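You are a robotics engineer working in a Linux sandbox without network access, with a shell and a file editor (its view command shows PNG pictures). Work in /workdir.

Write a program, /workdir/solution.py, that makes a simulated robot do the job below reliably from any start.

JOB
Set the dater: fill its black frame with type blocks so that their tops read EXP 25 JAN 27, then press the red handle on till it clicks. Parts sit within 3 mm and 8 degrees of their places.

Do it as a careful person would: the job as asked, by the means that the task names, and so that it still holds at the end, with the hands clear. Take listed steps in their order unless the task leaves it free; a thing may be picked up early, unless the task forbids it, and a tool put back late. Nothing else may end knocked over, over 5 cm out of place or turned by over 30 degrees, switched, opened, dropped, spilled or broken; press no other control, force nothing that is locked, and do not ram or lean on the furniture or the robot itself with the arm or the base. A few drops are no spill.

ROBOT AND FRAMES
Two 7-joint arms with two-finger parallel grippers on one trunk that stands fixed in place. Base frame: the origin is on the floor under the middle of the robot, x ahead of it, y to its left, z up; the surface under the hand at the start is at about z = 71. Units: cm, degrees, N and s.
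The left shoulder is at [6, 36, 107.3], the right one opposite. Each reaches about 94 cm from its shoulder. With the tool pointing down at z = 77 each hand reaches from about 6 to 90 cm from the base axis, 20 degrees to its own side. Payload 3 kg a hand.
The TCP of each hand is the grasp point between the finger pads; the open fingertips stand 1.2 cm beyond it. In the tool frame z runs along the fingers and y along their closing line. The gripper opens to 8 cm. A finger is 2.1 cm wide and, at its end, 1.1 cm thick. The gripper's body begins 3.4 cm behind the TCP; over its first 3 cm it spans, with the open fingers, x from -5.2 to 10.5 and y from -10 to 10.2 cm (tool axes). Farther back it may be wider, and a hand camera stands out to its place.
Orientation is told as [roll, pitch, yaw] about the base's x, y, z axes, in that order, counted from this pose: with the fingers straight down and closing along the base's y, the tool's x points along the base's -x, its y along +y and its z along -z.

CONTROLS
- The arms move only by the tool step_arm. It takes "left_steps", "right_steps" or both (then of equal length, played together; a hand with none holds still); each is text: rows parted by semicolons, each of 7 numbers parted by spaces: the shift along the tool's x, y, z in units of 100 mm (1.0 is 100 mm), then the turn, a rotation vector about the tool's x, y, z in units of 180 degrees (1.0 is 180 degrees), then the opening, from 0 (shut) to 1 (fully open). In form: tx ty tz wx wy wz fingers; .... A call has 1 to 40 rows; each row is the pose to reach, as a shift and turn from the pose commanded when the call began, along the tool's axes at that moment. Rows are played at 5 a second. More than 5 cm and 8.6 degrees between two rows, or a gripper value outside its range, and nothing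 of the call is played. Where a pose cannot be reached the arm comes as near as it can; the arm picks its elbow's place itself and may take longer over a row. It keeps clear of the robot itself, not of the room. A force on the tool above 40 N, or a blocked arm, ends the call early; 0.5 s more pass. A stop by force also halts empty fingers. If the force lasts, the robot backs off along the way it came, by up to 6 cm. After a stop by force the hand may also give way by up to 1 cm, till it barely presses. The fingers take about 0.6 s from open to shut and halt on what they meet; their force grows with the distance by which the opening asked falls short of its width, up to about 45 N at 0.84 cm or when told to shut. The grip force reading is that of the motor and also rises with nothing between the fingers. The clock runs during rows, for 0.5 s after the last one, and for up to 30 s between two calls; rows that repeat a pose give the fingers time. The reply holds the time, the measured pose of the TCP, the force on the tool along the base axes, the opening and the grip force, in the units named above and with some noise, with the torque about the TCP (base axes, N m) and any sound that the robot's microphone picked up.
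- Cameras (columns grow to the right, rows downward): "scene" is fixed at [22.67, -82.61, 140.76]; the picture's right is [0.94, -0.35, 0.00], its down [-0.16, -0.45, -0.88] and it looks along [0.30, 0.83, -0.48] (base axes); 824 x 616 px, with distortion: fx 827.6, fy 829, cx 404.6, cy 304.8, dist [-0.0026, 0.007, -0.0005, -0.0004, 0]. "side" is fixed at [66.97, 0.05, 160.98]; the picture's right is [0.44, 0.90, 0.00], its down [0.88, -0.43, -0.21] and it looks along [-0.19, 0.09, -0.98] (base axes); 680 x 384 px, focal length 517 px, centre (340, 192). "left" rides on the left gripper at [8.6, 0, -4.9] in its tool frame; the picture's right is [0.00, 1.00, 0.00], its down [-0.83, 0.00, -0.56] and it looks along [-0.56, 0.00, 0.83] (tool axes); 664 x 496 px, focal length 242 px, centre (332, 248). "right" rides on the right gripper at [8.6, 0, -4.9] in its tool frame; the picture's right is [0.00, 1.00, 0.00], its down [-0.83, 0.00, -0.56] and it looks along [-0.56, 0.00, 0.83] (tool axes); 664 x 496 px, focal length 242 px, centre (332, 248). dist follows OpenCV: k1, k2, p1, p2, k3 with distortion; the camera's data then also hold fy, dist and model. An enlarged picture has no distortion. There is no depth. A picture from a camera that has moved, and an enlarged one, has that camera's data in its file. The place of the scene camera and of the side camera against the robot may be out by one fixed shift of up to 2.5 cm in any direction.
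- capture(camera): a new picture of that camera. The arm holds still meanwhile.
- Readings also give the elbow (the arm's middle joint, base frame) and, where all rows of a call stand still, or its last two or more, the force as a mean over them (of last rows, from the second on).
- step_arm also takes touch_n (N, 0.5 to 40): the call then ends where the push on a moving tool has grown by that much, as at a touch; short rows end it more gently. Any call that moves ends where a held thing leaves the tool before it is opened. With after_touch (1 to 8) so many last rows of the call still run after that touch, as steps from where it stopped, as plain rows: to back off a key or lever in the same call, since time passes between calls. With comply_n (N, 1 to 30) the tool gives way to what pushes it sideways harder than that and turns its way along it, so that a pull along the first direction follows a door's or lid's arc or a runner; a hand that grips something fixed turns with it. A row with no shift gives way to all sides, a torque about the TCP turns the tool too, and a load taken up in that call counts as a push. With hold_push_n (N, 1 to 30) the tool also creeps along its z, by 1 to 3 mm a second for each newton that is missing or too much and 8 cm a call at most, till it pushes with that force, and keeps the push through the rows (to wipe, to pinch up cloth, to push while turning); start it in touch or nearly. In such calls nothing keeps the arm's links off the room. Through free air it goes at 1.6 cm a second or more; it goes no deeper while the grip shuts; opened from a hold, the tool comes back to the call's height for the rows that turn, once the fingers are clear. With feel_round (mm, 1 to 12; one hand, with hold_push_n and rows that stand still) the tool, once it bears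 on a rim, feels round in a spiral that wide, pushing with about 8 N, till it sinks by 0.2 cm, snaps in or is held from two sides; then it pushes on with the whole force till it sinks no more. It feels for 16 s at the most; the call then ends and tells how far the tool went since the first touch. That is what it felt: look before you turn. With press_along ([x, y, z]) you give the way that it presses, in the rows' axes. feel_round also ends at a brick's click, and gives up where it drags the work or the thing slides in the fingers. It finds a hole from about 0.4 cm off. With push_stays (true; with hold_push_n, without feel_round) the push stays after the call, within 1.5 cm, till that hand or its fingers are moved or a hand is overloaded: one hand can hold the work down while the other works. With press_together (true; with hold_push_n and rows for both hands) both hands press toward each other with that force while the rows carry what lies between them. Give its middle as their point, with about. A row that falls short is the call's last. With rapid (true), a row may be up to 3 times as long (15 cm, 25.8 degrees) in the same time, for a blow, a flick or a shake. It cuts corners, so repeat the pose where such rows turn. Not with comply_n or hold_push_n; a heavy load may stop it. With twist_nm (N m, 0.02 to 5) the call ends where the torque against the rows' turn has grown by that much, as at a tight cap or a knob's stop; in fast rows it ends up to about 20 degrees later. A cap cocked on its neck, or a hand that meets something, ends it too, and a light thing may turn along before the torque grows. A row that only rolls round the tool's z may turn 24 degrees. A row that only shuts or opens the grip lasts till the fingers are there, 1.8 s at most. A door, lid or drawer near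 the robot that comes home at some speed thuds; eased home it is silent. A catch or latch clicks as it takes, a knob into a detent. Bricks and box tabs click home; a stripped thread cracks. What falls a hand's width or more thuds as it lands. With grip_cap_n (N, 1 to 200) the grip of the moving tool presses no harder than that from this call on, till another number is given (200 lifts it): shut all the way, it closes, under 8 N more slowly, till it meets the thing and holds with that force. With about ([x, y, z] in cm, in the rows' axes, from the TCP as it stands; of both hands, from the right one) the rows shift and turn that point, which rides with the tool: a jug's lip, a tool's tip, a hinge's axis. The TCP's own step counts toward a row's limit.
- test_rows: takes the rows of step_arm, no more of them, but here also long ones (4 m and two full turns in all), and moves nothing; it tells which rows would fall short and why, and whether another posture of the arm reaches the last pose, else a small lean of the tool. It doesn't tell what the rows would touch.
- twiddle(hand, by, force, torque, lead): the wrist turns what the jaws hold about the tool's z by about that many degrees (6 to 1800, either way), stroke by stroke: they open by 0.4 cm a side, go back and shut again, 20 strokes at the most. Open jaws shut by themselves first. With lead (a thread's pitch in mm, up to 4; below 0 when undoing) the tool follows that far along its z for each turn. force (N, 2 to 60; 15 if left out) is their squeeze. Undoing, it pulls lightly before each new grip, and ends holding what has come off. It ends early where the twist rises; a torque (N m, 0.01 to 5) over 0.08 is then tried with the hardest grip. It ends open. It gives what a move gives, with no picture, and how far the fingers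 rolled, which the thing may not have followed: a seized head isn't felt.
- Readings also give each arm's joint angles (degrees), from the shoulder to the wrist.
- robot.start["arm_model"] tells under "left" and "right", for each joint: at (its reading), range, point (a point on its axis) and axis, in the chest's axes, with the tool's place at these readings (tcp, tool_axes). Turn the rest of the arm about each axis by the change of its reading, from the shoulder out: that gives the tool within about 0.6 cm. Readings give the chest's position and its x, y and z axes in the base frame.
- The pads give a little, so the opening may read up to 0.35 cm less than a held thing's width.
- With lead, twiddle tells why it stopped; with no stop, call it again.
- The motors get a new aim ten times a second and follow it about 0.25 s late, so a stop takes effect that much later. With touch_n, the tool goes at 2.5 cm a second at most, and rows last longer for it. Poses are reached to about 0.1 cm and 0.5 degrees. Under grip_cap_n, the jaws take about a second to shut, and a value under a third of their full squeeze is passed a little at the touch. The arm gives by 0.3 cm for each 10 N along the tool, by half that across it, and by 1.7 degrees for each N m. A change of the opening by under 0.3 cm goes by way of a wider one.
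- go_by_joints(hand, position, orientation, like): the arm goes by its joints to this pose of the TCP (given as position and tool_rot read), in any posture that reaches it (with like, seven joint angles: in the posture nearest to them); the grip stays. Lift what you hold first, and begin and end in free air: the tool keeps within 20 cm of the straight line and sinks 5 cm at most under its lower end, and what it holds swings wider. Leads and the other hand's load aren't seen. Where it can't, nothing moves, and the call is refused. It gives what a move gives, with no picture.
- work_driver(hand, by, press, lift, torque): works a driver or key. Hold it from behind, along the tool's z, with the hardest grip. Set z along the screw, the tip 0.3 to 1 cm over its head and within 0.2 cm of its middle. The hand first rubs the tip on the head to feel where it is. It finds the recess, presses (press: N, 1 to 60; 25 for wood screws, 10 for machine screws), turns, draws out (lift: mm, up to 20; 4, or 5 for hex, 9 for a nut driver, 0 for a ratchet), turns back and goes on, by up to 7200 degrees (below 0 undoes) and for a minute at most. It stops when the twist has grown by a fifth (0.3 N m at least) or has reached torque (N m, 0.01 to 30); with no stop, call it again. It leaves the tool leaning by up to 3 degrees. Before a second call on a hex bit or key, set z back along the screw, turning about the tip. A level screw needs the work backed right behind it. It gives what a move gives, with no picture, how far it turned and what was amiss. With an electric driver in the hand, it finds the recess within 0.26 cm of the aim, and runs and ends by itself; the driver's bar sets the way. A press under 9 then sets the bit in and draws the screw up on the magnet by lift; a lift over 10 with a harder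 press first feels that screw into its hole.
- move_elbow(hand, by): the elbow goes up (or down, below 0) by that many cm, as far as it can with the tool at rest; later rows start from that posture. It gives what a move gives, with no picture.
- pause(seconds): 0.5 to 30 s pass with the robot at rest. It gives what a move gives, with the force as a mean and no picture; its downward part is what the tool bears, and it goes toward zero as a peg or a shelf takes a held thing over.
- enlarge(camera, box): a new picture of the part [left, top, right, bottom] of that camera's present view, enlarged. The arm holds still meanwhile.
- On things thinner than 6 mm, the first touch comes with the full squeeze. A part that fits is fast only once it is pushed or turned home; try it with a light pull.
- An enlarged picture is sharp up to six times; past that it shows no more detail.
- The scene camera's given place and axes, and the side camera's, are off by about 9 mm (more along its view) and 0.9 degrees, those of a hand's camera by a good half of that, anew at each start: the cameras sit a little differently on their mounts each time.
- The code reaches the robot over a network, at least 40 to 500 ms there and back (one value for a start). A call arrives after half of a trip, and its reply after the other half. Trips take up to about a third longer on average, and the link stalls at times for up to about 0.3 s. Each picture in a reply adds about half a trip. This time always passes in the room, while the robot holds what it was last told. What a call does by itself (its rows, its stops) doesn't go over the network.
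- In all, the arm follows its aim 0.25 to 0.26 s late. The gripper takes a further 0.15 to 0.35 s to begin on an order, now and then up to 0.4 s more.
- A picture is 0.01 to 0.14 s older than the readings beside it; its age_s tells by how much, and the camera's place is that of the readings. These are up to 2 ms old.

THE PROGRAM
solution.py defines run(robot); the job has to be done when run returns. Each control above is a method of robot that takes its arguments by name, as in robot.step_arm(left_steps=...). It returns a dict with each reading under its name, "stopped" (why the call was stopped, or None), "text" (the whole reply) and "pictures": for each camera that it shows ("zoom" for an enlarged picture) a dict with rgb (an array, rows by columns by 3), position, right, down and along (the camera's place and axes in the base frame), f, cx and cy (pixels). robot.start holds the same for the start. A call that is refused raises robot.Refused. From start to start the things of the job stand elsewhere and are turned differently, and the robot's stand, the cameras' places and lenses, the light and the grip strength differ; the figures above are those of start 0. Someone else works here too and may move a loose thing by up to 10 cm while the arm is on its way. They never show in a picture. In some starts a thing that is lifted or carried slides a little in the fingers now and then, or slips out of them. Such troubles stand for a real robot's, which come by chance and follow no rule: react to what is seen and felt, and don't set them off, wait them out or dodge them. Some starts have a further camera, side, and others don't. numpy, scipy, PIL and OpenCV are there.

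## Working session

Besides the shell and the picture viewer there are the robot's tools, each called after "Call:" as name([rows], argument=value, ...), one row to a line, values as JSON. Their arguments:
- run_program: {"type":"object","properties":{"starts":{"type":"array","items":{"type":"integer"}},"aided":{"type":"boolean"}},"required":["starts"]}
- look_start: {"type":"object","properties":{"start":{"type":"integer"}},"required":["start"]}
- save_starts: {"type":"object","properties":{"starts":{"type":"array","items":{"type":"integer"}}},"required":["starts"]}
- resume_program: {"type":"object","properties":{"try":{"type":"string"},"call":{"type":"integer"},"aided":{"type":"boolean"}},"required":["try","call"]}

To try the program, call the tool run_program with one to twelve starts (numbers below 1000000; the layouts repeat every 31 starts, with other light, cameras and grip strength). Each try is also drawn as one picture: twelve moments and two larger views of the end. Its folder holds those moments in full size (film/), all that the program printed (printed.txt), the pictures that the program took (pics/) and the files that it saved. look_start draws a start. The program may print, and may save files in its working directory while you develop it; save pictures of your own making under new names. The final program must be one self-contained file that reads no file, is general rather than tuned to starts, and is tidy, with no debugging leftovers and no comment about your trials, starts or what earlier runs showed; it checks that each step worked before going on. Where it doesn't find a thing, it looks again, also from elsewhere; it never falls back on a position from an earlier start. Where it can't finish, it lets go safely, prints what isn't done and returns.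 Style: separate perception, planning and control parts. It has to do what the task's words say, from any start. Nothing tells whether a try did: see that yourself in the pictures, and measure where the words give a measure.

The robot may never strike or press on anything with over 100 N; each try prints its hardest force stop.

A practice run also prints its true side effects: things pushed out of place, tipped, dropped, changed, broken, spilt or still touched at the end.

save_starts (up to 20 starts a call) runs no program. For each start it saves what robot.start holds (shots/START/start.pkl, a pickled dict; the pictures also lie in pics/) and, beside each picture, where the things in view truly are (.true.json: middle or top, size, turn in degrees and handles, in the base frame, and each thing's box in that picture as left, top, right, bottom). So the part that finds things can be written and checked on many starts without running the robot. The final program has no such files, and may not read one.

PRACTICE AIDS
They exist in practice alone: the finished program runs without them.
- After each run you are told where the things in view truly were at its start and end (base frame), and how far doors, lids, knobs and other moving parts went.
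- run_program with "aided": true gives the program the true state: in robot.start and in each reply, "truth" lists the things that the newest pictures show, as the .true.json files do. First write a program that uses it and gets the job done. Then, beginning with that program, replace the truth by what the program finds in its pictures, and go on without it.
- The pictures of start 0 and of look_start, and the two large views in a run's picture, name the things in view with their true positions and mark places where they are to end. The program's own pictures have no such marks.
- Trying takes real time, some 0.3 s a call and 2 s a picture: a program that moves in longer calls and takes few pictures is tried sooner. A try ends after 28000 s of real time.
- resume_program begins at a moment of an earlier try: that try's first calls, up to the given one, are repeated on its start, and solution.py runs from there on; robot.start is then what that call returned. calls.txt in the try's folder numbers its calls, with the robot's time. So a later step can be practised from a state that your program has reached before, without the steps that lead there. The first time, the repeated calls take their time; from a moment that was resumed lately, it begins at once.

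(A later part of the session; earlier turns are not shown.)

```bash
cd /workdir && cat src/f_plan.py
```

```text
# ======================================================================================
# Planning
# ======================================================================================

HAND_LENGTH, WRIST_OFFSET, ARM_SPAN, WRIST_PLAY = 20.7, 8.8, 71.9, 150.0
CAMERA_PLACE = np.array([8.6, 0.0, -4.9])
FINGER_TIP, PAD_MIDDLE, PAD_HALF = 1.2, 0.3, 0.9
MAX_LEAN, TIP_CLEARANCE = 62.0, 0.16
LOW_CLUTTER = 1.9  # over the table, wherever it isn't bare
NEVER, SHUNNED = 1000.0, 30.0  # costs


def lattice(*axes):
    return np.array(list(product(*axes)), float)


FINGER_POINTS = np.vstack([
    lattice(np.linspace(-1.05, 1.05, 5), np.linspace(0, thickness, 4), [z])
    for z, thickness in ((FINGER_TIP, 1.3), (0.3, 1.4), (-0.6, 1.5), (-1.5, 2.1), (-2.3, 2.6))])
BODY_POINTS = np.vstack([
    lattice(np.linspace(-3.1, 3.1, 6), np.linspace(-10.25, 10.25, 17), [-3.45]),
    lattice([-3.1, 3.1], np.linspace(-10.25, 10.25, 17), [-4.8, -6.2, -7.6, -9.0]),
    lattice([-5.3, -4.2], [-1.4, 0, 1.4], [-4.6, -6.0, -7.4]),
    lattice([9.8], [-1.4, 0, 1.4], [-5.1]),
    lattice([7.7, 11.1], [-1.4, 0, 1.4], [-6.5]),
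    lattice([-4.6, 8.8], [-2.6, 0, 2.6], [-10.3, -12.0])])


def gripper_points(opening):
    finger = FINGER_POINTS + [0, opening / 2, 0]
    return np.vstack([finger, finger * [1, -1, 1], BODY_POINTS])


@dataclass(eq=False)
class Reach:
    """Which tool poses an arm can take. The methods take a pose or a stack of them."""

    shoulder: np.ndarray
    middle_roll: float  # the wrist's roll in the middle of its range

    def stretch_and_roll(self, tools):
        axis, back = tools[..., :3, 2], -tools[..., :3, 0]
        line = tools[..., :3, 3] - HAND_LENGTH * axis - self.shoulder
        along = np.sum(line * axis, axis=-1)
        across = line - along[..., None] * axis
        stretch = np.hypot(along, np.linalg.norm(across, axis=-1) - WRIST_OFFSET)
        roll = np.arctan2(np.sum(np.cross(back, across) * axis, -1), np.sum(back * across, -1))
        return stretch, wrap(np.degrees(roll) - self.middle_roll)

    def cost(self, tools):
        stretch, roll = self.stretch_and_roll(tools)
        spare, play = ARM_SPAN - stretch, WRIST_PLAY - np.abs(roll)
        return (0.6 * np.clip(2.0 - spare, 0, 2) + 0.04 * np.clip(25 - play, 0, 25)
                + NEVER * ((spare < 0.25) | (play < 0)))

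    def unwound(self, tool):
        """Yaw and lean of the tool, the yaw counted the way the wrist can turn."""
        yaw, lean = yaw_and_lean(tool[:3, :3] @ TOOL_DOWN)
        near = (heading(tool[:3, 3] - self.shoulder) + self.middle_roll
                + self.stretch_and_roll(tool)[1])
        return near + wrap(yaw - near), lean

    def line(self, start, goal, step):
        """Poses from start to goal, at most a step and 8 degrees apart."""
        (yaw, lean), (end_yaw, end_lean) = self.unwound(start), self.unwound(goal)
        angle = abs(end_yaw - yaw) + np.linalg.norm(end_lean - lean)
        count = int(np.ceil(max(distance(start, goal) / step, angle / min(8, 4 * step), 1)))
        return [tool_pose(start[:3, 3] + t * (goal[:3, 3] - start[:3, 3]),
                          yaw + t * (end_yaw - yaw), lean + t * (end_lean - lean))
                for t in np.arange(1, count + 1) / count]

    def route(self, start, goal, points, floor, step):
        """Poses that go up, over and towards the goal, with the points above the floor."""
        top = raised(start, points, floor)
        rise = self.line(start, top, min(step, 2.0)) if distance(start, top) > 0.1 else []
        over = self.line(top, raised(goal, points, floor), step)
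        return rise + [raised(pose, points, floor) for pose in over]


def raised(tool, points, floor):
    """The pose, lifted as far as it takes to have these points of the tool over the floor."""
    return shifted(tool, UP * max(0.0, floor - place_points(tool, points)[:, 2].min()))


def approach(tool, points, floor):
    """The pose over the floor from which the fingers come down on both sides of a part."""
    way = UP - tool[2, 1] * tool[:3, 1]
    return shifted(tool, way / way[2] * distance(raised(tool, points, floor), tool))


def camera_at(place, rot):
    """The pose of the tool, turned that way, that has its camera at a place."""
    return make_pose(rot, place - rot @ CAMERA_PLACE)


def lean_of(tools):
    return 180 - tilt_of(tools)


class Obstacles:
    """Height maps of everything on the table but one part."""

    CELL = 0.1
    MARGINS = ((0.1, NEVER), (0.3, 2.5), (0.6, 0.7))  # each with the cost of not keeping it

    def __init__(self, scene, without=None):
        self.table = scene.table
        self.corner = np.array(WORK_MIDDLE) - WORK_REACH
        size = int(2 * WORK_REACH / self.CELL) + 1
        rest = slab(REST_SIZE) - UP * FRAME_SIZE[2]
        solids = [place_points(scene.frame, corners) for corners in (slab(FRAME_SIZE), rest)]
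        solids += [place_points(part.pose, corners) for part in scene.parts
                   if part is not without for corners in part.solids()]
        heights = np.full((size, size), scene.table, np.float32)
        for corners in sorted(solids, key=lambda each: each[:, 2].max()):
            cv2.fillConvexPoly(heights, self.footprint(corners), float(corners[:, 2].max()))
        self.maps = [cv2.dilate(heights, self.disc(margin)) + margin for margin, _ in self.MARGINS]

        clutter = cv2.resize(np.uint8(~scene.bare), (size, size), interpolation=cv2.INTER_NEAREST)
        if without is not None:
            cv2.fillConvexPoly(clutter, self.footprint(place_points(without.pose,
                                                                    without.corners())), 0)
        self.clutter = cv2.morphologyEx(clutter, cv2.MORPH_OPEN, self.disc(0.6)) > 0
        self.room = self.CELL * ndimage.distance_transform_edt(
            ~self.clutter & (heights < scene.table + 0.1))

    def disc(self, radius):
        return cv2.getStructuringElement(cv2.MORPH_ELLIPSE, (2 * round(radius / self.CELL) + 1,) * 2)

    def footprint(self, corners):
        return cv2.convexHull(np.int32(np.round((corners[:, :2] - self.corner) / self.CELL)))

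    def cells(self, points):
        index = np.int32((points[..., :2] - self.corner) / self.CELL + 0.5)
        index = np.clip(index, 0, len(self.clutter) - 1)
        return index[..., 1], index[..., 0]

    def cost(self, tools, openings):
        """How close the open gripper comes to things, for each pose of a stack."""
        costs = np.zeros(len(tools))
        for opening in np.unique(openings):
            chosen = openings == opening
            points = (gripper_points(opening) @ tools[chosen, :3, :3].transpose(0, 2, 1)
                      + tools[chosen, None, :3, 3])
            cells, z = self.cells(points), points[..., 2]
            depth = np.max((self.table + LOW_CLUTTER - z) * self.clutter[cells], axis=1)
            costs[chosen] = 2.0 * (depth > 0.02) + 12.0 * np.clip(depth - 0.7, 0, None)
            for heights, (_, cost) in zip(self.maps, self.MARGINS):
                costs[chosen] += cost * np.any(z < heights[cells], axis=1)
        return costs


@dataclass
class Grasps:
    """Tool poses in a part's axes, each with the width gripped, an opening and costs."""

    tools: np.ndarray
    widths: np.ndarray
    openings: np.ndarray
    costs: np.ndarray
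    fitting_costs: np.ndarray  # added when the part is to go straight into its seat


def lowest_grip(rot, up, height):
    """How far over a lying block's middle the TCP is when the fingertips just clear the table."""
    return TIP_CLEARANCE - (FINGER_POINTS @ rot.T @ up).min() - height / 2


def side_grasps(width):
    """Grips on two opposite sides of a block, with the tool swung about its closing line."""
    pad = lattice(np.linspace(-0.8, 0.8, 9), [0], PAD_MIDDLE + np.linspace(-0.8, 0.8, 9))
    for quarter, swing in product(range(4), range(-180, 180, 5)):
        side, gripped = (BLOCK_DEPTH, width) if quarter % 2 else (width, BLOCK_DEPTH)
        rot = turn((0, swing, 0)) @ TOOL_DOWN
        upright, way = abs(swing) < 25, np.sign(swing)
        offsets = np.arange(-2, 3) * 0.3
        if not upright:
            offsets = np.r_[offsets, way * (lowest_grip(rot, (way, 0, 0), side) + offsets[2:4])]
        for x, z in product(offsets, (0.4, 0.15, -0.2, -0.5, -0.8, -1.1, -1.5)):
            spots = pad @ rot.T + (x, 0, z)
            touch = spots[(np.abs(spots[:, 0]) < side / 2) & (np.abs(spots[:, 2] + 1.1) < 1.1)]
            area = len(touch) / len(pad) * (2 * PAD_HALF) ** 2
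            if area < 1.1 or (upright and z < -0.3):
                continue
            cost = 1.2 * max(0, 2.0 - area) + 0.8 * abs(touch[:, 0].mean())
            cost += 3.0 * x * x * upright + 0.8 * (z > 0) + 2.0 * (z > 0.3)
            fitting = 6.0 * (quarter % 2) + 6.0 * (swing != 0) + 0.1 * abs(swing)
            fitting += 3.0 * (swing < -5) + NEVER * (abs(swing) > 20 or z < -0.3)
            askew = swing % 10 == 0 and abs(swing) <= 50 and x * swing <= 0 and -0.6 < z < 0.3
            for twist in (0, 15, -15, 30, -30, 42, -42) if askew else (0,):
                tool = level_pose((0, 0, 0), 90 * quarter + twist) @ make_pose(rot, (x, 0, z))
                span = np.abs(direction(twist)[:2]) @ (gripped, side)
                for slack, extra in ((1.2, 0.0), (0.6, 1.0)):
                    yield (tool, gripped, round(span + slack, 1), cost + extra + 0.15 * abs(twist),
                           fitting + NEVER * (twist != 0))


def end_grasps(width):
    """Grips on the top and the type of a block that lies on its side."""
    for quarter, yaw, swing in product(range(4), (90, -90), (-30, -15, 0, 15, 30)):
        lying = turn(UP * 90 * quarter) @ turn((0, 90, 0))
        rot, up = lying @ turn(UP * yaw) @ turn((0, swing, 0)) @ TOOL_DOWN, lying[:, 2]
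        height = max(0.3, lowest_grip(rot, up, BLOCK_DEPTH if quarter % 2 else width))
        tool = make_pose(rot, up * height - UP * BLOCK_HEIGHT / 2)
        for slack, extra in ((1.2, 2.0), (0.6, 3.0)):
            yield tool, BLOCK_HEIGHT, BLOCK_HEIGHT + slack, extra, NEVER


def handle_grasps():
    """Grips on the round knob; best with the fingers closing along the handle."""
    for yaw, swing in product(range(0, 360, 15), range(-45, 50, 5)):
        rot = turn(UP * yaw) @ turn((0, swing, 0)) @ TOOL_DOWN
        tool = make_pose(rot, UP * (KNOB_HEIGHT - 1.1) - rot[:, 2] * PAD_MIDDLE)
        askew = abs(yaw % 180 - 90)
        fitting = 0.04 * askew + 0.15 * abs(swing) + NEVER * (askew > 45 or abs(swing) > 35)
        for slack, extra in ((1.8, 0.0), (0.8, 1.0)):
            yield tool, 2 * KNOB_RADIUS, 2 * KNOB_RADIUS + slack, extra, fitting


@lru_cache(None)
def grasps_of(name):
    width = block_width(name)
    rows = handle_grasps() if name == HANDLE else [*side_grasps(width), *end_grasps(width)]
    return Grasps(*map(np.array, zip(*rows)))


def nearest_way_up(pose):
    """The rotation that lays a part on the face that is lowest in this pose."""
    ways = [np.eye(3)] + [turn(90 * direction(yaw)) for yaw in range(0, 360, 90)]
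    return max(ways, key=lambda rot: rot[2] @ pose[2, :3])


def set_square(tool, part, held, table):
    """The tool pose, changed as little as will set the held part flat on the table."""
    pose = tool @ held
    up = pose[:3, :3] @ nearest_way_up(pose)[2]
    rot = turn(unit(np.cross(up, UP)) * np.degrees(np.arccos(min(up[2], 1.0))))
    pose = make_pose(rot @ pose[:3, :3], pose[:3, 3])
    pose[2, 3] += table - place_points(pose, part.corners())[:, 2].min()
    return pose @ np.linalg.inv(held)


@dataclass
class Transfer:
    """One pick and place: into the seat, or onto the table as a step towards it."""

    cost: float
    reach: Reach
    grasp: np.ndarray
    width: float
    opening: float
    goal: np.ndarray
    final: bool


class Planner:
    """Finds ways to get one part into its seat, the best first."""

    STOPOVER = 7.0

    def __init__(self, scene, part, seat, fitter, helper, shunned=()):
        self.scene, self.part, self.seat = scene, part, seat
        self.fitter, self.helper, self.shunned = fitter, helper, shunned
        self.obstacles = Obstacles(scene, without=part)
        self.grasps = grasps_of(part.name)
        ends = (0, 180) if part.name == HANDLE else (0,)
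        self.seats = [seat @ level_pose((0, 0, 0), yaw) for yaw in ends]
        self.seat_costs = [self.cost_in_seat(each) for each in self.seats]

    def cost_at(self, reach, tools, openings, costs):
        """Adds to the costs what it takes to hold these tool poses."""
        lean = lean_of(tools)
        costs = costs + reach.cost(tools) + 0.04 * lean + NEVER * (lean > MAX_LEAN)
        for tool in self.shunned:
            costs += SHUNNED * ((np.linalg.norm((tools - tool)[:, :3, 3], axis=1) < 1.2)
                                & (np.linalg.norm((tools - tool)[:, :3, :3], axis=(1, 2)) < 0.4))
        fine = costs < NEVER
        costs[fine] += self.obstacles.cost(tools[fine], openings[fine])
        return costs

    def crowding(self, seat):
        """For each grasp, the cost of the shut fingers coming down near the next block's top."""
        tools = self.grasps.tools
        x, _, z = (tools[:, :3, :3] @ FINGER_POINTS.T + tools[:, :3, 3:]).transpose(1, 0, 2)
        gap = np.full(len(tools), np.inf)
        for other in self.scene.parts:
            if other is not self.part and distance(other.pose, seat) < 3.5:
                away = (np.linalg.inv(seat) @ other.pose)[0, 3]
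                extent = np.where(z < 0.2, np.sign(away) * x, -np.inf).max(axis=1)
                gap = np.minimum(gap, abs(away) - block_width(other.name) / 2 - extent)
        return 14 * np.clip(0.25 - gap, 0, None) + NEVER * (gap < -0.12)

    def cost_in_seat(self, seat):
        tools = seat @ self.grasps.tools
        costs = self.grasps.fitting_costs + self.fitter.cost(tools) + self.crowding(seat)
        tips = (tools[:, 2, :3] @ FINGER_POINTS.T).min(axis=1) + tools[:, 2, 3]
        tools[:, 2, 3] += np.clip(self.scene.frame[2, 3] + 0.7 - tips, 0, None)
        return self.cost_at(self.fitter, tools, self.grasps.widths + 0.8, costs)

    def transfer(self, cost, reach, index, goal, final):
        grasps = self.grasps
        return Transfer(cost, reach, grasps.tools[index], grasps.widths[index],
                        grasps.openings[index], goal, final)

    def direct(self, pose):
        """Transfers from this pose straight into the seat."""
        found = []
        for seat, seat_costs in zip(self.seats, self.seat_costs):
            fit = np.flatnonzero(seat_costs < NEVER)
            costs = self.cost_at(self.fitter, pose @ self.grasps.tools[fit],
                                 self.grasps.openings[fit], (self.grasps.costs + seat_costs)[fit])
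            found += [self.transfer(cost, self.fitter, index, seat, True)
                      for index, cost in zip(fit, costs) if cost < NEVER]
        return sorted(found, key=lambda each: each.cost)

    def resting_poses(self, rot, source):
        """Free places on the table for the part, lying that way up, and their costs."""
        turns = np.array([level_pose((0, 0, 0), yaw) @ make_pose(rot) for yaw in range(0, 360, 20)])
        spots = plane_grid(WORK_MIDDLE, WORK_REACH - 5, 1.5, self.scene.table).reshape(-1, 3)
        away = np.linalg.norm(spots[:, :2] - self.fitter.shoulder[:2], axis=1)
        room = self.obstacles.room[self.obstacles.cells(spots)]
        costs = (0.04 * np.linalg.norm(spots - source, axis=1) + 0.8 * np.clip(4.5 - room, 0, None)
                 + 0.04 * np.linalg.norm(spots - self.seat[:3, 3], axis=1)
                 + 0.15 * np.clip(away - 72, 0, None) + NEVER * (room < 2.2))
        best = [i for i in np.argsort(costs)[:90] if costs[i] < NEVER]
        poses = np.tile(turns, (len(best), 1, 1))
        poses[:, :3, 3] = np.repeat(spots[best], len(turns), axis=0)
        poses[:, 2, 3] -= (self.part.corners() @ rot[2]).min()
        outline = np.vstack([t * self.part.corners() for t in (0.3, 0.6, 1.0)])
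        points = outline @ poses[:, :3, :3].transpose(0, 2, 1) + poses[:, None, :3, 3]
        gap = self.obstacles.room[self.obstacles.cells(points)].min(axis=1, initial=np.inf)
        costs = np.repeat(costs[best], len(turns)) + 1.5 * np.clip(1.5 - gap, 0, None)
        return poses[gap > 0.6], costs[gap > 0.6]

    def place_aside(self, reach, grasp, opening):
        """The tool pose in which to put the held part down on a free place, or None."""
        pose = self.part.pose
        rests, costs = self.resting_poses(nearest_way_up(pose), pose[:3, 3])
        costs += 0.3 * (3 - np.sum(rests[:, :3, :3] * pose[:3, :3], axis=(1, 2)))
        costs = self.cost_at(reach, rests @ grasp, np.full(len(rests), opening), costs)
        return rests[costs.argmin()] @ grasp if np.any(costs < NEVER) else None

    def pick_costs(self, reach, pose, rot):
        """The cost of each grasp at this pose, if the part is to be put down that way up."""
        tools = make_pose(rot, -UP * (self.part.corners() @ rot[2]).min()) @ self.grasps.tools
        lowest = (tools[:, 2, :3] @ gripper_points(4.0).T).min(axis=1) + tools[:, 2, 3]
        costs = self.grasps.costs + NEVER * ((lean_of(tools) > MAX_LEAN) | (lowest < 0.12))
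        return self.cost_at(reach, pose @ self.grasps.tools, self.grasps.openings,
                            costs + 2.5 * (reach is self.helper) + 1.0 * (lowest < 0.3))

    def by_stopover(self, rot, onward):
        """Transfers onto the table, that way up, to places from which there is a way on."""
        pose = self.part.pose
        rests, rest_costs = self.resting_poses(rot, pose[:3, 3])
        rest_costs += 0.15 * (3 - np.sum(rests[:, :3, :3] * pose[:3, :3], axis=(1, 2)))
        options = []
        for reach in (self.fitter, self.helper):
            costs = self.pick_costs(reach, pose, rot)
            kinds = {}
            for i in np.argsort(costs)[:np.count_nonzero(costs < NEVER)]:
                kinds.setdefault(tuple(np.round(self.grasps.tools[i, :3, :3], 2).ravel()), i)
            for i in list(kinds.values())[:8]:
                totals = self.cost_at(reach, rests @ self.grasps.tools[i],
                                      np.full(len(rests), self.grasps.openings[i]),
                                      rest_costs + costs[i] + self.STOPOVER)
                options += [self.transfer(totals[j], reach, i, rests[j], False)
                            for j in np.argsort(totals)[:150] if totals[j] < NEVER]
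        found, onward_costs = [], {}
        for option in sorted(options, key=lambda each: each.cost):
            key = option.goal.tobytes()
            if key not in onward_costs and len(onward_costs) < 80:
                onward_costs[key] = onward(option.goal)
            option.cost += onward_costs.get(key, NEVER)
            found += [option] if option.cost < NEVER else []
        return found

    def cost_of_fitting(self, pose):
        return min([each.cost for each in self.direct(pose)], default=NEVER)

    def cost_of_standing_up(self, pose):
        return self.STOPOVER + self.pick_costs(self.fitter, pose, np.eye(3)).min()

    def transfers(self):
        """Straight into the seat, else by way of a free place, else laid to be stood up."""
        found = self.direct(self.part.pose)
        if not found or found[0].cost > self.STOPOVER:
            found += self.by_stopover(np.eye(3), self.cost_of_fitting)
        if tilt_of(self.part.pose) > 45 and all(each.cost > 3 * self.STOPOVER for each in found):
            found += self.by_stopover(nearest_way_up(self.part.pose), self.cost_of_standing_up)
        return sorted(found, key=lambda each: each.cost)


def viewpoints(reach, target, floor, near, slant, span, avoid=(), facing=None):
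    """Tool poses from which the camera sees a point, the best first.

    The tool should be turned much as in the pose near. The camera should look from about
    that far off the vertical (slant) and that far away (span), not along a direction to
    avoid, and onto a face that looks the given way.
    """
    trials = lattice(range(0, 360, 15), (-20, 0, 15, 30, 42), (-18, 0, 18), (0, 12, 22, 32, 42),
                     (span, 1.3 * span, 1.7 * span, 2.3 * span))
    yaw, pitch, roll, off_axis, away = trials.T
    rots = Rotation.from_euler("ZYX", np.c_[yaw, -pitch, roll], degrees=True).as_matrix() @ TOOL_DOWN
    sight = np.c_[-np.sin(np.radians(off_axis)), 0 * away, np.cos(np.radians(off_axis))]
    rays = np.einsum("nij,nj->ni", rots, sight)
    tools = np.tile(np.eye(4), (len(rots), 1, 1))
    tools[:, :3, :3] = rots
    tools[:, :3, 3] = target - rays * away[:, None] - rots @ CAMERA_PLACE
    lowest = (rots[:, 2] @ gripper_points(5.0).T).min(axis=1) + tools[:, 2, 3]
    turned = np.abs(reach.stretch_and_roll(tools)[1] - reach.stretch_and_roll(near)[1])
    costs = (reach.cost(tools) + NEVER * (lowest < floor) + 5 * (away / span - 1) + 0.01 * turned
             + 0.12 * np.abs(np.degrees(np.arccos(np.minimum(-rays[:, 2], 1))) - slant)
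             + 0.06 * lean_of(tools))
    if facing is not None:
        oblique = np.degrees(np.arccos(np.clip(-rays @ facing, -1, 1)))
        costs += 0.3 * np.clip(np.abs(oblique - 38) - 15, 0, None)
    for ray in avoid:
        costs += 12 * np.exp(-np.sum((rays - ray) ** 2, axis=1) / 0.55 ** 2)
    return [tools[i] for i in np.argsort(costs)[:40:4] if costs[i] < NEVER]
```

```bash
cd /workdir && cat src/g_control.py src/h_lookout.py
```

```text
# ======================================================================================
# Control
# ======================================================================================

FULL_OPENING, ROWS_PER_CALL = 8.0, 20
FREE_STEP, CARRY_STEP, FEELING_STEP = 4.0, 1.6, 0.3  # in cm a row
TOUCH = 4.0


class Setback(Exception):
    """A step didn't work out, but may on another try."""


class Dropped(Exception):
    """The held part has left the fingers."""


class Unfinished(Exception):
    """The job can't be taken any further."""


@dataclass
class Hold:
    """A part between the fingers, and its pose in the tool's axes."""

    part: Part
    pose: np.ndarray
    width: float


class Arm:
    """One arm with its gripper and its camera."""

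    def __init__(self, robot, side):
        self.robot, self.side, self.sign = robot, side, 1 if side == "left" else -1
        start = robot.start
        shoulder = np.array(start["arm_model"][side]["point"][0]) @ np.array(start["chest axes"])
        self.reach = Reach(shoulder + start["chest position"], -45 * self.sign)
        self.parking = tool_pose(self.reach.shoulder + (29, 4 * self.sign, -2), 0)
        self.mount = Mount()
        self.hold = None
        self.read(start)
        self.aim, self.opening = self.pose, min(self.gap, FULL_OPENING)
        self.lens = View(start["pictures"][side], self.mount)
        self.camera_in_tool = np.linalg.inv(self.pose) @ self.lens.told

    def read(self, reply):
        rot = Rotation.from_euler("xyz", reply[f"{self.side}_tool_rot"], degrees=True).as_matrix()
        self.pose = make_pose(rot @ TOOL_DOWN, reply[f"{self.side}_position"])
        self.gap = reply[f"{self.side}_finger_gap"]
        self.stopped = reply["stopped"] or ""
        self.clicked = any(line.startswith("heard") and ("snap" in line or "click" in line)
                           for line in reply["text"].splitlines())

    def held_pose(self):
        return self.pose @ self.hold.pose

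    def points(self):
        """Points of the gripper and of what it holds, in the tool's axes."""
        if self.hold is None:
            return gripper_points(self.opening)
        load = place_points(self.hold.pose, self.hold.part.corners())
        return np.vstack([gripper_points(self.gap), load])

    # ---- Moves ----

    def rows(self, poses):
        steps = [np.linalg.inv(self.aim) @ pose for pose in poses]
        rows = [(*step[:3, 3] / 10, *turn_vector(step[:3, :3]) / 180, self.opening / FULL_OPENING)
                for step in steps]
        return {f"{self.side}_steps": "; ".join(" ".join(f"{value:.5f}" for value in row)
                                                for row in rows)}

    def play(self, poses, tested=True, **options):
        """Goes through the poses; tells whether the tool got to the last one."""
        for first in range(0, len(poses), ROWS_PER_CALL):
            batch = poses[first:first + ROWS_PER_CALL]
            if tested and "every row is in reach" not in self.robot.test_rows(
                    **self.rows(batch))["text"]:
                raise Setback("a pose is out of reach")
            self.read(self.robot.step_arm(**self.rows(batch + batch[-1:] * 2), **options))
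            arrived = not self.stopped and is_near(batch[-1], self.pose, 0.9, 3)
            self.aim = halfway(batch[-1], self.pose) if arrived else self.pose
            if self.hold and ("left the tool" in self.stopped or self.gap < self.hold.width - 0.7):
                self.hold = None
                raise Dropped("the part slipped out of the fingers")
            if not arrived:
                return False
        return True

    def glide(self, goal):
        """Goes straight to a pose through free air."""
        if not self.play(self.reach.line(self.aim, goal, CARRY_STEP)):
            raise Setback("the hand was stopped on its way")

    def rise(self, floor):
        """Lifts the gripper, and what it holds, above the floor."""
        top = raised(self.aim, self.points(), floor)
        if distance(top, self.aim) > 0.15:
            self.play(self.reach.line(self.aim, top, CARRY_STEP), tested=False)

    def travel(self, goal, floor, opening=None):
        """Goes to the goal, or to right above it, keeping everything above the floor."""
        self.rise(floor)
        self.opening = opening or self.opening
        step = CARRY_STEP if self.hold else FREE_STEP
        for _ in range(3):
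            if self.play(self.reach.route(self.aim, goal, self.points(), floor, step)):
                return
            if self.stopped:
                break
        raise Setback("the hand was stopped on its way")

    def lower(self, goal, slack, tested=True):
        """Goes slowly towards a pose till it touches; tells whether it got within the slack.

        A first touch may be a mere graze, so it goes on for as long as that gets it further.
        """
        left = self.pose[2, 3] - goal[2, 3]
        for _ in range(4):
            self.play(self.reach.line(self.aim, goal, FEELING_STEP), tested, touch_n=TOUCH)
            before, left = left, self.pose[2, 3] - goal[2, 3]
            if left < slack or left > before - 0.15 or self.clicked:
                break
        return left < slack

    def press(self, force, **options):
        """Pushes straight down with that force."""
        down = [round(float(value), 4) for value in -self.pose[2, :3]]
        self.play([self.aim] * 3, tested=False, hold_push_n=force, press_along=down, **options)
        self.aim = self.pose

    # ---- Fingers ----

    def set_opening(self, opening):
        self.opening = opening
        self.play([self.aim], tested=False)

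    def grip(self, part, grasp, width):
        """Shuts the fingers on a part and makes sure that they have it."""
        opening, pose = self.opening, np.linalg.inv(grasp)
        pose[[0, 2], 3] = (np.linalg.inv(self.pose) @ part.pose)[[0, 2], 3]
        self.set_opening(0.0)
        if not width - 0.45 < self.gap < opening - 0.25:
            self.set_opening(opening)
            raise Setback("the fingers did not close on the part")
        self.hold = Hold(part, pose, width)

    def release(self):
        """Lets go, and returns the part with the pose that it was left in."""
        part = self.hold.part
        part.pose, part.resolution, self.hold = self.held_pose(), 0.0, None
        self.set_opening(self.gap + 1.0)
        return part

    # ---- Camera ----

    def camera_place(self):
        return (self.pose @ self.camera_in_tool)[:3, 3]

    def picture(self):
        return View(self.robot.capture(camera=self.side)["pictures"][self.side], self.mount)

    def enlarged(self, middle, share):
        """A picture of that share of the view's width, around a pixel."""
        size = np.clip(share, 1 / 6, 1) * self.lens.size
        corner = np.clip(middle - size / 2, 0, self.lens.size - size)
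        box = [int(value) for value in (*corner, *corner + size)]
        return View(self.robot.enlarge(camera=self.side, box=box)["pictures"]["zoom"], self.mount)

    def close_up(self, target, width):
        """A picture about that many cm wide around a point."""
        self.lens.told = self.pose @ self.camera_in_tool
        pixels = width * self.lens.f / np.linalg.norm(target - self.camera_place())
        return self.enlarged(self.lens.project(target), pixels / self.lens.size[0])

# ======================================================================================
# Looking about
# ======================================================================================

# Camera places (x, y) and yaws from which the table in front of the robot is taken in.
STATIONS = ((38, 0, 0), (60, 16, 0), (58, -4, -25))
MORE_STATIONS = ((62, 30, -80), (52, -22, 50), (74, 6, -150), (40, 22, 0), (44, -22, -20))
STATION_HEIGHT, HIGH_FLOOR = 32.0, 20.0  # over the table
TILES = lattice((0.328, 0.672), (0.193, 0.455))

# Yaws against the arm, leans of the tool and distances for calibrating a camera.
CALIBRATION_POSES = ((80, (15, 0, 0), 17), (0, (0, -20, 0), 22),
                     (-90, (-15, 10, 0), 17), (-170, (0, -10, 0), 20))
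CALIBRATED = 0.08


class Lookout:
    """Takes the cameras to where they see things, and keeps the scene up to date."""

    def __init__(self, scene, arms):
        self.scene, self.arms = scene, arms
        self.arm = arms[0]  # the one at work; the other one is parked

    def take(self, arm, target):
        """Makes this the arm at work, high above the target, with its camera calibrated."""
        if arm is not self.arm:
            self.arm.travel(self.arm.parking, self.scene.table + HIGH_FLOOR)
            self.arm = arm
            place = (arm.parking[:3, 3] + 2 * target) / 3
            arm.travel(tool_pose(place, 0), self.scene.table + HIGH_FLOOR)
        if np.isinf(arm.mount.doubt):
            self.calibrate([])

    def stations(self, stations):
        """Takes the camera to one station after the other, as far as they are in reach."""
        for x, y, yaw in stations:
            place = (x, y * self.arm.sign, self.scene.table + STATION_HEIGHT)
            rot = tool_pose(place, yaw * self.arm.sign)[:3, :3]
            with suppress(Setback):
                self.arm.travel(camera_at(place, rot), self.scene.table + HIGH_FLOOR)
                yield

    def read_tiles(self):
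        """The labels in the whole view, picture by picture."""
        return [read_labels(self.arm.enlarged(tile * self.arm.lens.size, 0.385)) for tile in TILES]

    def first_survey(self):
        """Calibrates the camera and finds the table, the frame and the parts."""
        scene, (arm, other) = self.scene, self.arms
        other.travel(other.parking, scene.table + HIGH_FLOOR)
        views, pictures = [], []
        for stations in (STATIONS, MORE_STATIONS):
            for _ in self.stations(stations):
                views.append(arm.picture())
                pictures += self.read_tiles()
            if len({each.text for sightings in pictures for each in sightings}) > 3:
                break
        for sightings in pictures:
            scene.note_blocks(sightings)
        scene.parts = self.calibrate([each for sightings in pictures for each in sightings])
        self.find_frame(views)
        for sightings in pictures:
            scene.note_blocks(sightings)
        for view in views[::-1]:
            if scene.note_handle(view, WORK_MIDDLE, WORK_REACH - 10):
                break
        scene.note_bare_table(views)

    def calibrate(self, sightings):
        """Looks at groups of blocks from all sides till the camera's place is known."""
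        arm, scene = self.arm, self.scene
        places = np.reshape([part.pose[:3, 3] for part in scene.parts if part.name != HANDLE],
                            (-1, 3))
        close = np.linalg.norm(places[:, None] - places, axis=-1) < 8
        away = np.linalg.norm((places - arm.reach.shoulder)[:, :2], axis=1)
        merits = close.sum(axis=1) - 0.15 * np.abs(away - 58)
        for _ in range(min(len(places), 3)):
            group = close[merits.argmax()]
            merits[group] -= 2
            target = places[group].mean(axis=0)
            for tool in calibration_views(arm, target):
                with suppress(Setback):
                    arm.travel(tool, scene.floor() + 2)
                    sightings = sightings + read_labels(arm.close_up(target, 19))
            blocks = calibrate(arm.mount, sightings)
            if arm.mount.doubt < CALIBRATED:
                return blocks
        if arm.mount.doubt > 3 * CALIBRATED:
            raise Unfinished("too few type blocks were seen to calibrate the camera")
        return blocks

    def map_table(self):
        self.scene.note_bare_table([self.arm.picture() for _ in self.stations(STATIONS)])

    def find_frame(self, views):
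        """Spots the frame in these or in further pictures, and measures it from above."""
        for stations in ((), STATIONS, MORE_STATIONS):
            views = views + [self.arm.picture() for _ in self.stations(stations)]
            spots = [spot_frame(view, WORK_MIDDLE, WORK_REACH - 10, self.scene.table)
                     for view in views]
            score, pose = max(spots, key=lambda spot: spot[0], default=(0, None))
            if score > 0.45 and self.measure_frame(pose):
                return
            views = []
        raise Unfinished("the frame was not found")

    def measure_frame(self, guess):
        arm, scene = self.arm, self.scene
        place = guess[:3, 3] + UP * 18.5
        yaws = heading(guess[:3, 0]) + np.array([90, -90, 60, -60, 120, -120])
        tools = [camera_at(place, tool_pose(place, yaw)[:3, :3]) for yaw in yaws]
        for tool in sorted(tools, key=lambda each: arm.reach.cost(each) > 1):
            with suppress(Setback):
                arm.travel(tool, scene.floor())
                pose = measure_frame(arm.close_up(guess[:3, 3], 24), guess[:3, 3], scene.table)
                if pose is not None:
                    scene.note_frame(pose)
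                    return True
        return False

    def go_to_see(self, target, floor, **wishes):
        """Takes the camera to where it sees a point; returns the direction it sees it in."""
        for tool in viewpoints(self.arm.reach, target, floor, self.arm.pose, **wishes):
            with suppress(Setback):
                self.arm.travel(tool, floor)
                break
        return unit(target - self.arm.camera_place())

    def glance(self, part):
        """Tells whether the part is seen, from here, about where it was."""
        place = part.pose[:3, 3]
        if part.name == HANDLE:
            return self.scene.note_handle(self.arm.close_up(place, 24), place, 3)
        return part in self.scene.note_blocks(read_labels(self.arm.close_up(place, 12)))

    def inspect(self, part):
        """Takes a close look at a part, from up to three sides; forgets it if it is gone."""
        rays = []
        for _ in range(3):
            rays.append(self.go_to_see(part.pose[:3, 3], self.scene.floor() + 1, avoid=rays,
                                       slant=35 if tilt_of(part.pose) < 45 else 50,
                                       span=20 if part.name == HANDLE else 15,
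                                       facing=part.pose[:3, 2]))
            if self.glance(part):
                return True
        self.scene.forget(part)
        return False

    def confirm(self, part):
        return self.glance(part) or self.inspect(part)

    def search(self, name, last_place):
        """Looks for a part from all sides, first where it last was, then further off."""
        scene, known = self.scene, len(self.scene.named(name))
        for place in scene.search_places(last_place):
            rays = []
            for _ in range(5):
                rays.append(self.go_to_see(place, scene.table + 11, avoid=rays, slant=45, span=22))
                if name == HANDLE:
                    scene.note_handle(self.arm.picture(), place, 16)
                else:
                    scene.note_blocks(read_labels(self.arm.close_up(place, 30)))
                if len(scene.named(name)) > known:
                    return
        raise Unfinished(f"{describe(name)} was not found")

    def check_hold(self):
        """Measures how the part sits in the fingers, if the camera can tell."""
        arm, name, expected = self.arm, self.arm.hold.part.name, self.arm.held_pose()
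        if name == HANDLE:
            pose, agreed = fit_handle(arm.close_up(expected[:3, 3], 22), expected, HELD_LEEWAY)
            pose = pose if agreed > HANDLE_AGREES else None
        else:
            pose = held_label_pose(arm.close_up(expected[:3, 3], 6.5), name, expected, arm.pose[:3, 1])
        if pose is not None:
            arm.hold.pose = np.linalg.inv(arm.pose) @ pose

    def read_row(self):
        """Looks at every block in the frame anew; tells whether they read as they should."""
        scene, middle = self.scene, self.scene.frame[:3, 3]
        blocks = [scene.seated(pocket) for pocket in range(len(POCKETS))]
        self.go_to_see(middle, scene.floor() + 1, slant=30, span=18)
        seen = scene.note_blocks(read_labels(self.arm.close_up(middle, 19)))
        for pocket, block in enumerate(blocks):
            if block and not (block in seen and scene.seated(pocket)):
                self.inspect(block)
        return all(scene.seated(pocket) for pocket in range(len(POCKETS)))


def describe(name):
    return "the handle" if name == HANDLE else f"the {name} block"


def calibration_views(arm, target):
    azimuth = heading(target - arm.reach.shoulder)
    for yaw, lean, away in CALIBRATION_POSES:
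        rot = tool_pose(target, azimuth + yaw * arm.sign)[:3, :3] @ turn(lean)
        tool = camera_at(target - away * rot @ unit(np.array([-0.4, 0, 0.9])), rot)
        if arm.reach.cost(tool) < NEVER:
            yield tool
```

```bash
cd /workdir && cat src/i_job.py; cat dev/brief.py dev/pics.py dev/t_lie.py
```

```text
# ======================================================================================
# The job
# ======================================================================================

FILLING_ORDER = (1, 2, 4, 5, 0, 3)
TRIES = 14
HOVER = 3.4  # over its seat, where a part is lined up
ENTERED = 0.75  # over its seat, from where a block slides home by itself


class Job:
    def __init__(self, robot):
        self.scene = Scene()
        self.arms = [Arm(robot, "left"), Arm(robot, "right")]
        self.lookout = Lookout(self.scene, self.arms)
        self.fitter, self.helper = self.arms
        self.shunned = []  # grips that did not work
        self.clicked = False

    @property
    def arm(self):
        return self.lookout.arm

    def do(self):
        self.lookout.first_survey()
        self.fitter, self.helper = sorted(
            self.arms, key=lambda arm: np.linalg.norm(arm.reach.shoulder - self.scene.frame[:3, 3]))
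        for _ in range(3):
            for pocket in FILLING_ORDER:
                self.bring(pocket)
            if self.lookout.read_row():
                self.bring(None)
                return
        raise Unfinished("the blocks do not stay in their places")

    def is_home(self, pocket):
        return self.scene.seated(pocket) is not None and (pocket is not None or self.clicked)

    def bring(self, pocket):
        """Gets the right part into a seat, trying anew after every setback."""
        name, last_place, trouble = name_for(pocket), None, "it does not stay in its place"
        self.shunned = []
        for _ in range(TRIES):
            if self.is_home(pocket):
                return
            part = self.scene.loose(pocket)
            try:
                if part is None:
                    self.lookout.search(name, last_place)
                else:
                    last_place = part.pose[:3, 3]
                    self.move(part, pocket)
            except Dropped as setback:
                last_place, trouble = self.arm.pose[:3, 3], setback
                self.lookout.search(name, last_place)
            except Setback as setback:
                last_place, trouble = self.arm.pose[:3, 3], setback
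                self.free_hand()
        if not self.is_home(pocket):
            raise Unfinished(f"{describe(name)} could not be fitted: {trouble}")

    def planner(self, part, pocket):
        return Planner(self.scene, part, self.scene.seat(pocket), self.fitter.reach,
                       self.helper.reach, self.shunned)

    def plan(self, part, pocket):
        """The best transfer for this part; the table is looked over before it is relied on."""
        found = self.planner(part, pocket).transfers()
        if not (found and found[0].final):
            self.lookout.map_table()
            found = self.planner(part, pocket).transfers()
        if not found:
            raise Unfinished(f"there is no way to get hold of {describe(part.name)}")
        return found[0]

    def move(self, part, pocket):
        """One pick and place that brings the part into its seat or nearer to that."""
        if not self.lookout.inspect(part) or self.is_home(pocket):
            return
        transfer = self.plan(part, pocket)
        arm = self.fitter if transfer.reach is self.fitter.reach else self.helper
        self.lookout.take(arm, part.pose[:3, 3])
        if not self.pick(part, transfer):
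            return
        if transfer.final:
            self.fit(transfer.goal, pocket)
        else:
            self.put_down(transfer.goal @ transfer.grasp)
        arm.rise(self.scene.floor())
        self.lookout.confirm(part)
        self.lookout.take(self.fitter, part.pose[:3, 3])

    def pick(self, part, transfer):
        """Takes the part up, unless it is no longer where it was planned for."""
        arm, scene, planned = self.arm, self.scene, part.pose
        self.shunned.append(planned @ transfer.grasp)
        arm.travel(planned @ transfer.grasp, scene.floor(), transfer.opening)
        if not (self.lookout.confirm(part) and is_near(part.pose, planned, 0.6, 8)):
            self.shunned.pop()
            return False
        tool = part.pose @ transfer.grasp
        arm.travel(approach(tool, arm.points(), scene.floor()), scene.floor())
        if not arm.lower(tool, 0.25):
            raise Setback("the fingers met something on their way down")
        arm.grip(part, transfer.grasp, transfer.width)
        self.shunned.pop()
        scene.forget(part)
        return True

    def carry(self, tool):
        self.arm.travel(tool, self.scene.floor(self.arm.hold.part))

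    def let_go(self):
        self.scene.parts.append(self.arm.release())

    def fit(self, seat, pocket):
        """Sets the held part into its seat and lets go of it."""
        arm, scene = self.arm, self.scene
        offset = np.linalg.inv(scene.frame) @ seat
        for attempt in range(3):
            if attempt == 1 and not self.lookout.measure_frame(scene.frame):
                self.lookout.find_frame([])
            seat = scene.frame @ offset
            hover = shifted(seat @ np.linalg.inv(arm.hold.pose), UP * HOVER)
            self.carry(hover)
            arm.lower(hover, 0.25)
            self.lookout.check_hold()
            tool = seat @ np.linalg.inv(arm.hold.pose)
            if scene.frame[2, 3] - place_points(tool, gripper_points(arm.gap))[:, 2].min() > ENTERED:
                raise Setback("the part sits too deep in the fingers")
            arm.glide(shifted(tool, UP * HOVER))
            arm.lower(shifted(tool, -0.4 * UP), 0.4 + (0.2 if pocket is None else ENTERED))
            if self.press_handle(seat) if pocket is None else self.sink_block(seat):
                self.let_go()
                return
        raise Setback("it does not go in")

    def height_over(self, seat):
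        return self.arm.held_pose()[2, 3] - seat[2, 3]

    def sink_block(self, seat):
        """Presses on the block, then feels for the pocket, if need be; tells whether it is in."""
        for way in ({}, {"feel_round": 3}):
            if self.height_over(seat) > ENTERED:
                self.arm.press(7, **way)
        self.lookout.check_hold()
        return is_near(self.arm.held_pose(), seat, ENTERED + 0.1, 8)

    def press_handle(self, seat):
        """Presses the handle till it clicks; tells whether it is on."""
        arm = self.arm
        if not arm.clicked and self.height_over(seat) > 0.3:
            arm.press(8, feel_round=3)
        if not arm.clicked and self.height_over(seat) < 0.7:
            arm.press(22)
        self.clicked = arm.clicked or abs(self.height_over(seat)) < 0.2
        return self.clicked

    def put_down(self, tool):
        """Sets the held part down on the table and lets go of it."""
        arm = self.arm
        self.carry(tool)
        self.lookout.check_hold()
        tool = set_square(tool, arm.hold.part, arm.hold.pose, self.scene.table)
        self.carry(tool)
        if not arm.lower(shifted(tool, -0.6 * UP), 1.1):
            self.scene.note_clutter(arm.pose[:3, 3])
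            raise Setback("the place on the table is not free")
        self.let_go()

    def free_hand(self):
        """Puts down what the hand holds, on a free place if it can, and lifts it clear."""
        arm = self.arm
        for last_try in (False, False, True):
            if arm.hold is None:
                break
            arm.hold.part.pose = arm.held_pose()
            tool = self.planner(arm.hold.part, None).place_aside(
                arm.reach, np.linalg.inv(arm.hold.pose), arm.gap + 1.0)
            with suppress(Setback, Dropped):
                if tool is None or last_try:
                    arm.lower(shifted(arm.aim, UP * (self.scene.table - arm.aim[2, 3])), 0, False)
                    self.let_go()
                else:
                    self.put_down(tool)
        arm.rise(self.scene.floor())

    def withdraw(self):
        self.free_hand()
        self.arm.rise(self.scene.table + HIGH_FLOOR)

    def left_undone(self):
        empty = [text for pocket, (text, _) in enumerate(POCKETS)
                 if self.scene.frame is None or not self.scene.seated(pocket)]
        return [f"setting the {text} block" for text in empty] + ["pressing the handle on"]


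def run(robot):
    job = Job(robot)
    try:
        job.do()
        print("The dater reads EXP 25 JAN 27 and its handle is on.")
    except (Unfinished, Setback, robot.Refused) as reason:
        print(f"Stopped because {reason}. Not done: {', '.join(job.left_undone())}.")
    job.withdraw()
import sys,glob,re
import numpy as np
for d in sorted(sum((glob.glob(f'/workdir/runs/{a}*') for a in sys.argv[1:]),[]),key=lambda d:(d.split('/')[-1][:3],int(d.split('start')[-1]))):
    L=open(d+'/log.txt').read().split('\n'); print('#####',d.split('/')[-1],L[-2][:60],'| feel',sum('feel_round' in l for l in L),'| missed',sum('glance' in l and 'MISSED' in l for l in L),'|',[l[7:22] for l in L if 'table' in l[:14]],[l.split()[4] for l in L if 'calibrated' in l])
    cur=''
    for i,l in enumerate(L):
        if '==' in l: cur=l.split('==')[1]
        big=False
        m=re.search(r'moved \[(.*?)\] \[(.*?)\]',l)
        if m: big=np.abs(np.array(m[1].split(),float)).max()>.3 or np.abs(np.array(m[2].split(),float)).max()>3
        m=re.search(r'err\[(.*?)\]',l)
        if m and 'MISSED' not in l: big|=np.abs(np.array(m[1].split(),float)).max()>.25
        if '!!' in l or 'TEST' in l or 'STOPOVER' in l or ('hold' in l[:14] and 'MISSED' in l) or big or 'found#' in l or 'TRUE' in l or 'row False' in l or ('heard' in l and 'snap' not in l and 'True' not in l.split('heard')[1]) or 'Traceback' in l or 'Error' in l: print(cur.ljust(8),l[:190])
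import sys,json,glob,os; import numpy as np, cv2
def path(run,n):
    d=glob.glob(f'/workdir/runs/{run}*')[0] if not os.path.isdir(f'/workdir/runs/{run}') else f'/workdir/runs/{run}'
    calls=[int(l.split()[0]) for l in open(d+'/calls.txt') if l.split()[-1] in('enlarge','capture')]
    fs=[f for f in sorted(glob.glob(d+'/pics/*.png')) if not os.path.basename(f).startswith('000')]
    return fs[calls.index(n)]
def load(run,n):
    f=path(run,n); p=json.load(open(f[:-4]+'.json')); p['rgb']=cv2.imread(f)[:,:,::-1]; return p
def mount(S,run,side='left'):
    import re
    l=[l for l in open(f'/workdir/runs/{run}/log.txt') if 'calibrated '+side in l][0]
    v=np.array(' '.join(re.findall(r'\[(.*?)\]',l)[:2]).split(),float); m=S.Mount(); m.error=S.small_pose(v); return m
if __name__=='__main__':
    ims=[]; run=None
    for a in sys.argv[1:]:
        if 'start' in a: run=a; continue
        im=cv2.resize(cv2.imread(path(run,int(a))),(400,300),interpolation=cv2.INTER_AREA); cv2.putText(im,run[4:]+' #'+a,(4,16),0,.5,(0,255,255),1); ims.append(im)
    w=min(4,len(ims)); ims+=[ims[0]*0]*(-len(ims)%w)
    cv2.imwrite('/workdir/dev/t1.png',np.vstack([np.hstack(ims[i:i+w]) for i in range(0,len(ims),w)]))
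import sys; sys.path.insert(0,'/workdir/dev'); from t_plan import *
rng=np.random.default_rng(int(sys.argv[1])); print(len(S.grasps_of('2').costs),len(S.grasps_of('EXP').costs))
n=0
while n<int(sys.argv[2]):
    s=rng.integers(24); sc=scene(s); k=rng.integers(6); c=[b for b in sc.parts if b.name==S.POCKETS[k][0]]
    if not c: continue
    b=c[0]; side=rng.integers(4); rot=S.turn(S.UP*rng.uniform(0,360))@S.turn(90*S.direction(90*side))
    ob=S.Obstacles(sc,b); t=rng.uniform(0,.9)
    p=((1-t)*b.pose[:3,3]+t*sc.seat(k)[:3,3]+rng.normal(0,2.5,3))*[1,1,0]+rot[:,2]*1.5+[0,0,71-(b.corners()@rot[2]).min()]; b.pose=S.make_pose(rot,p); out=[]; t0=time.time()
    room=ob.room[ob.cells(S.place_points(b.pose,np.vstack([b.corners(),b.corners()/2+[0,0,-.5]])))].min()
    if room<0.15: continue
    n+=1
    if len(sys.argv)>3 and n!=int(sys.argv[3]): continue
    for it in range(4):
        P=S.Planner(sc,b,sc.seat(k),L,R).transfers()
        if not P: out.append('NONE'); break
        out.append(say(P[0],b)+'>%d'%S.lean_of(P[0].goal@P[0].grasp)+' t%d w%.1f'%(S.tilt_of(P[0].goal),P[0].width)); b.pose=P[0].goal
        if P[0].final: break
    print(n,s,side,p,'room %.1f %.0fs'%(room,time.time()-t0),' | '.join(out),flush=True)
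```

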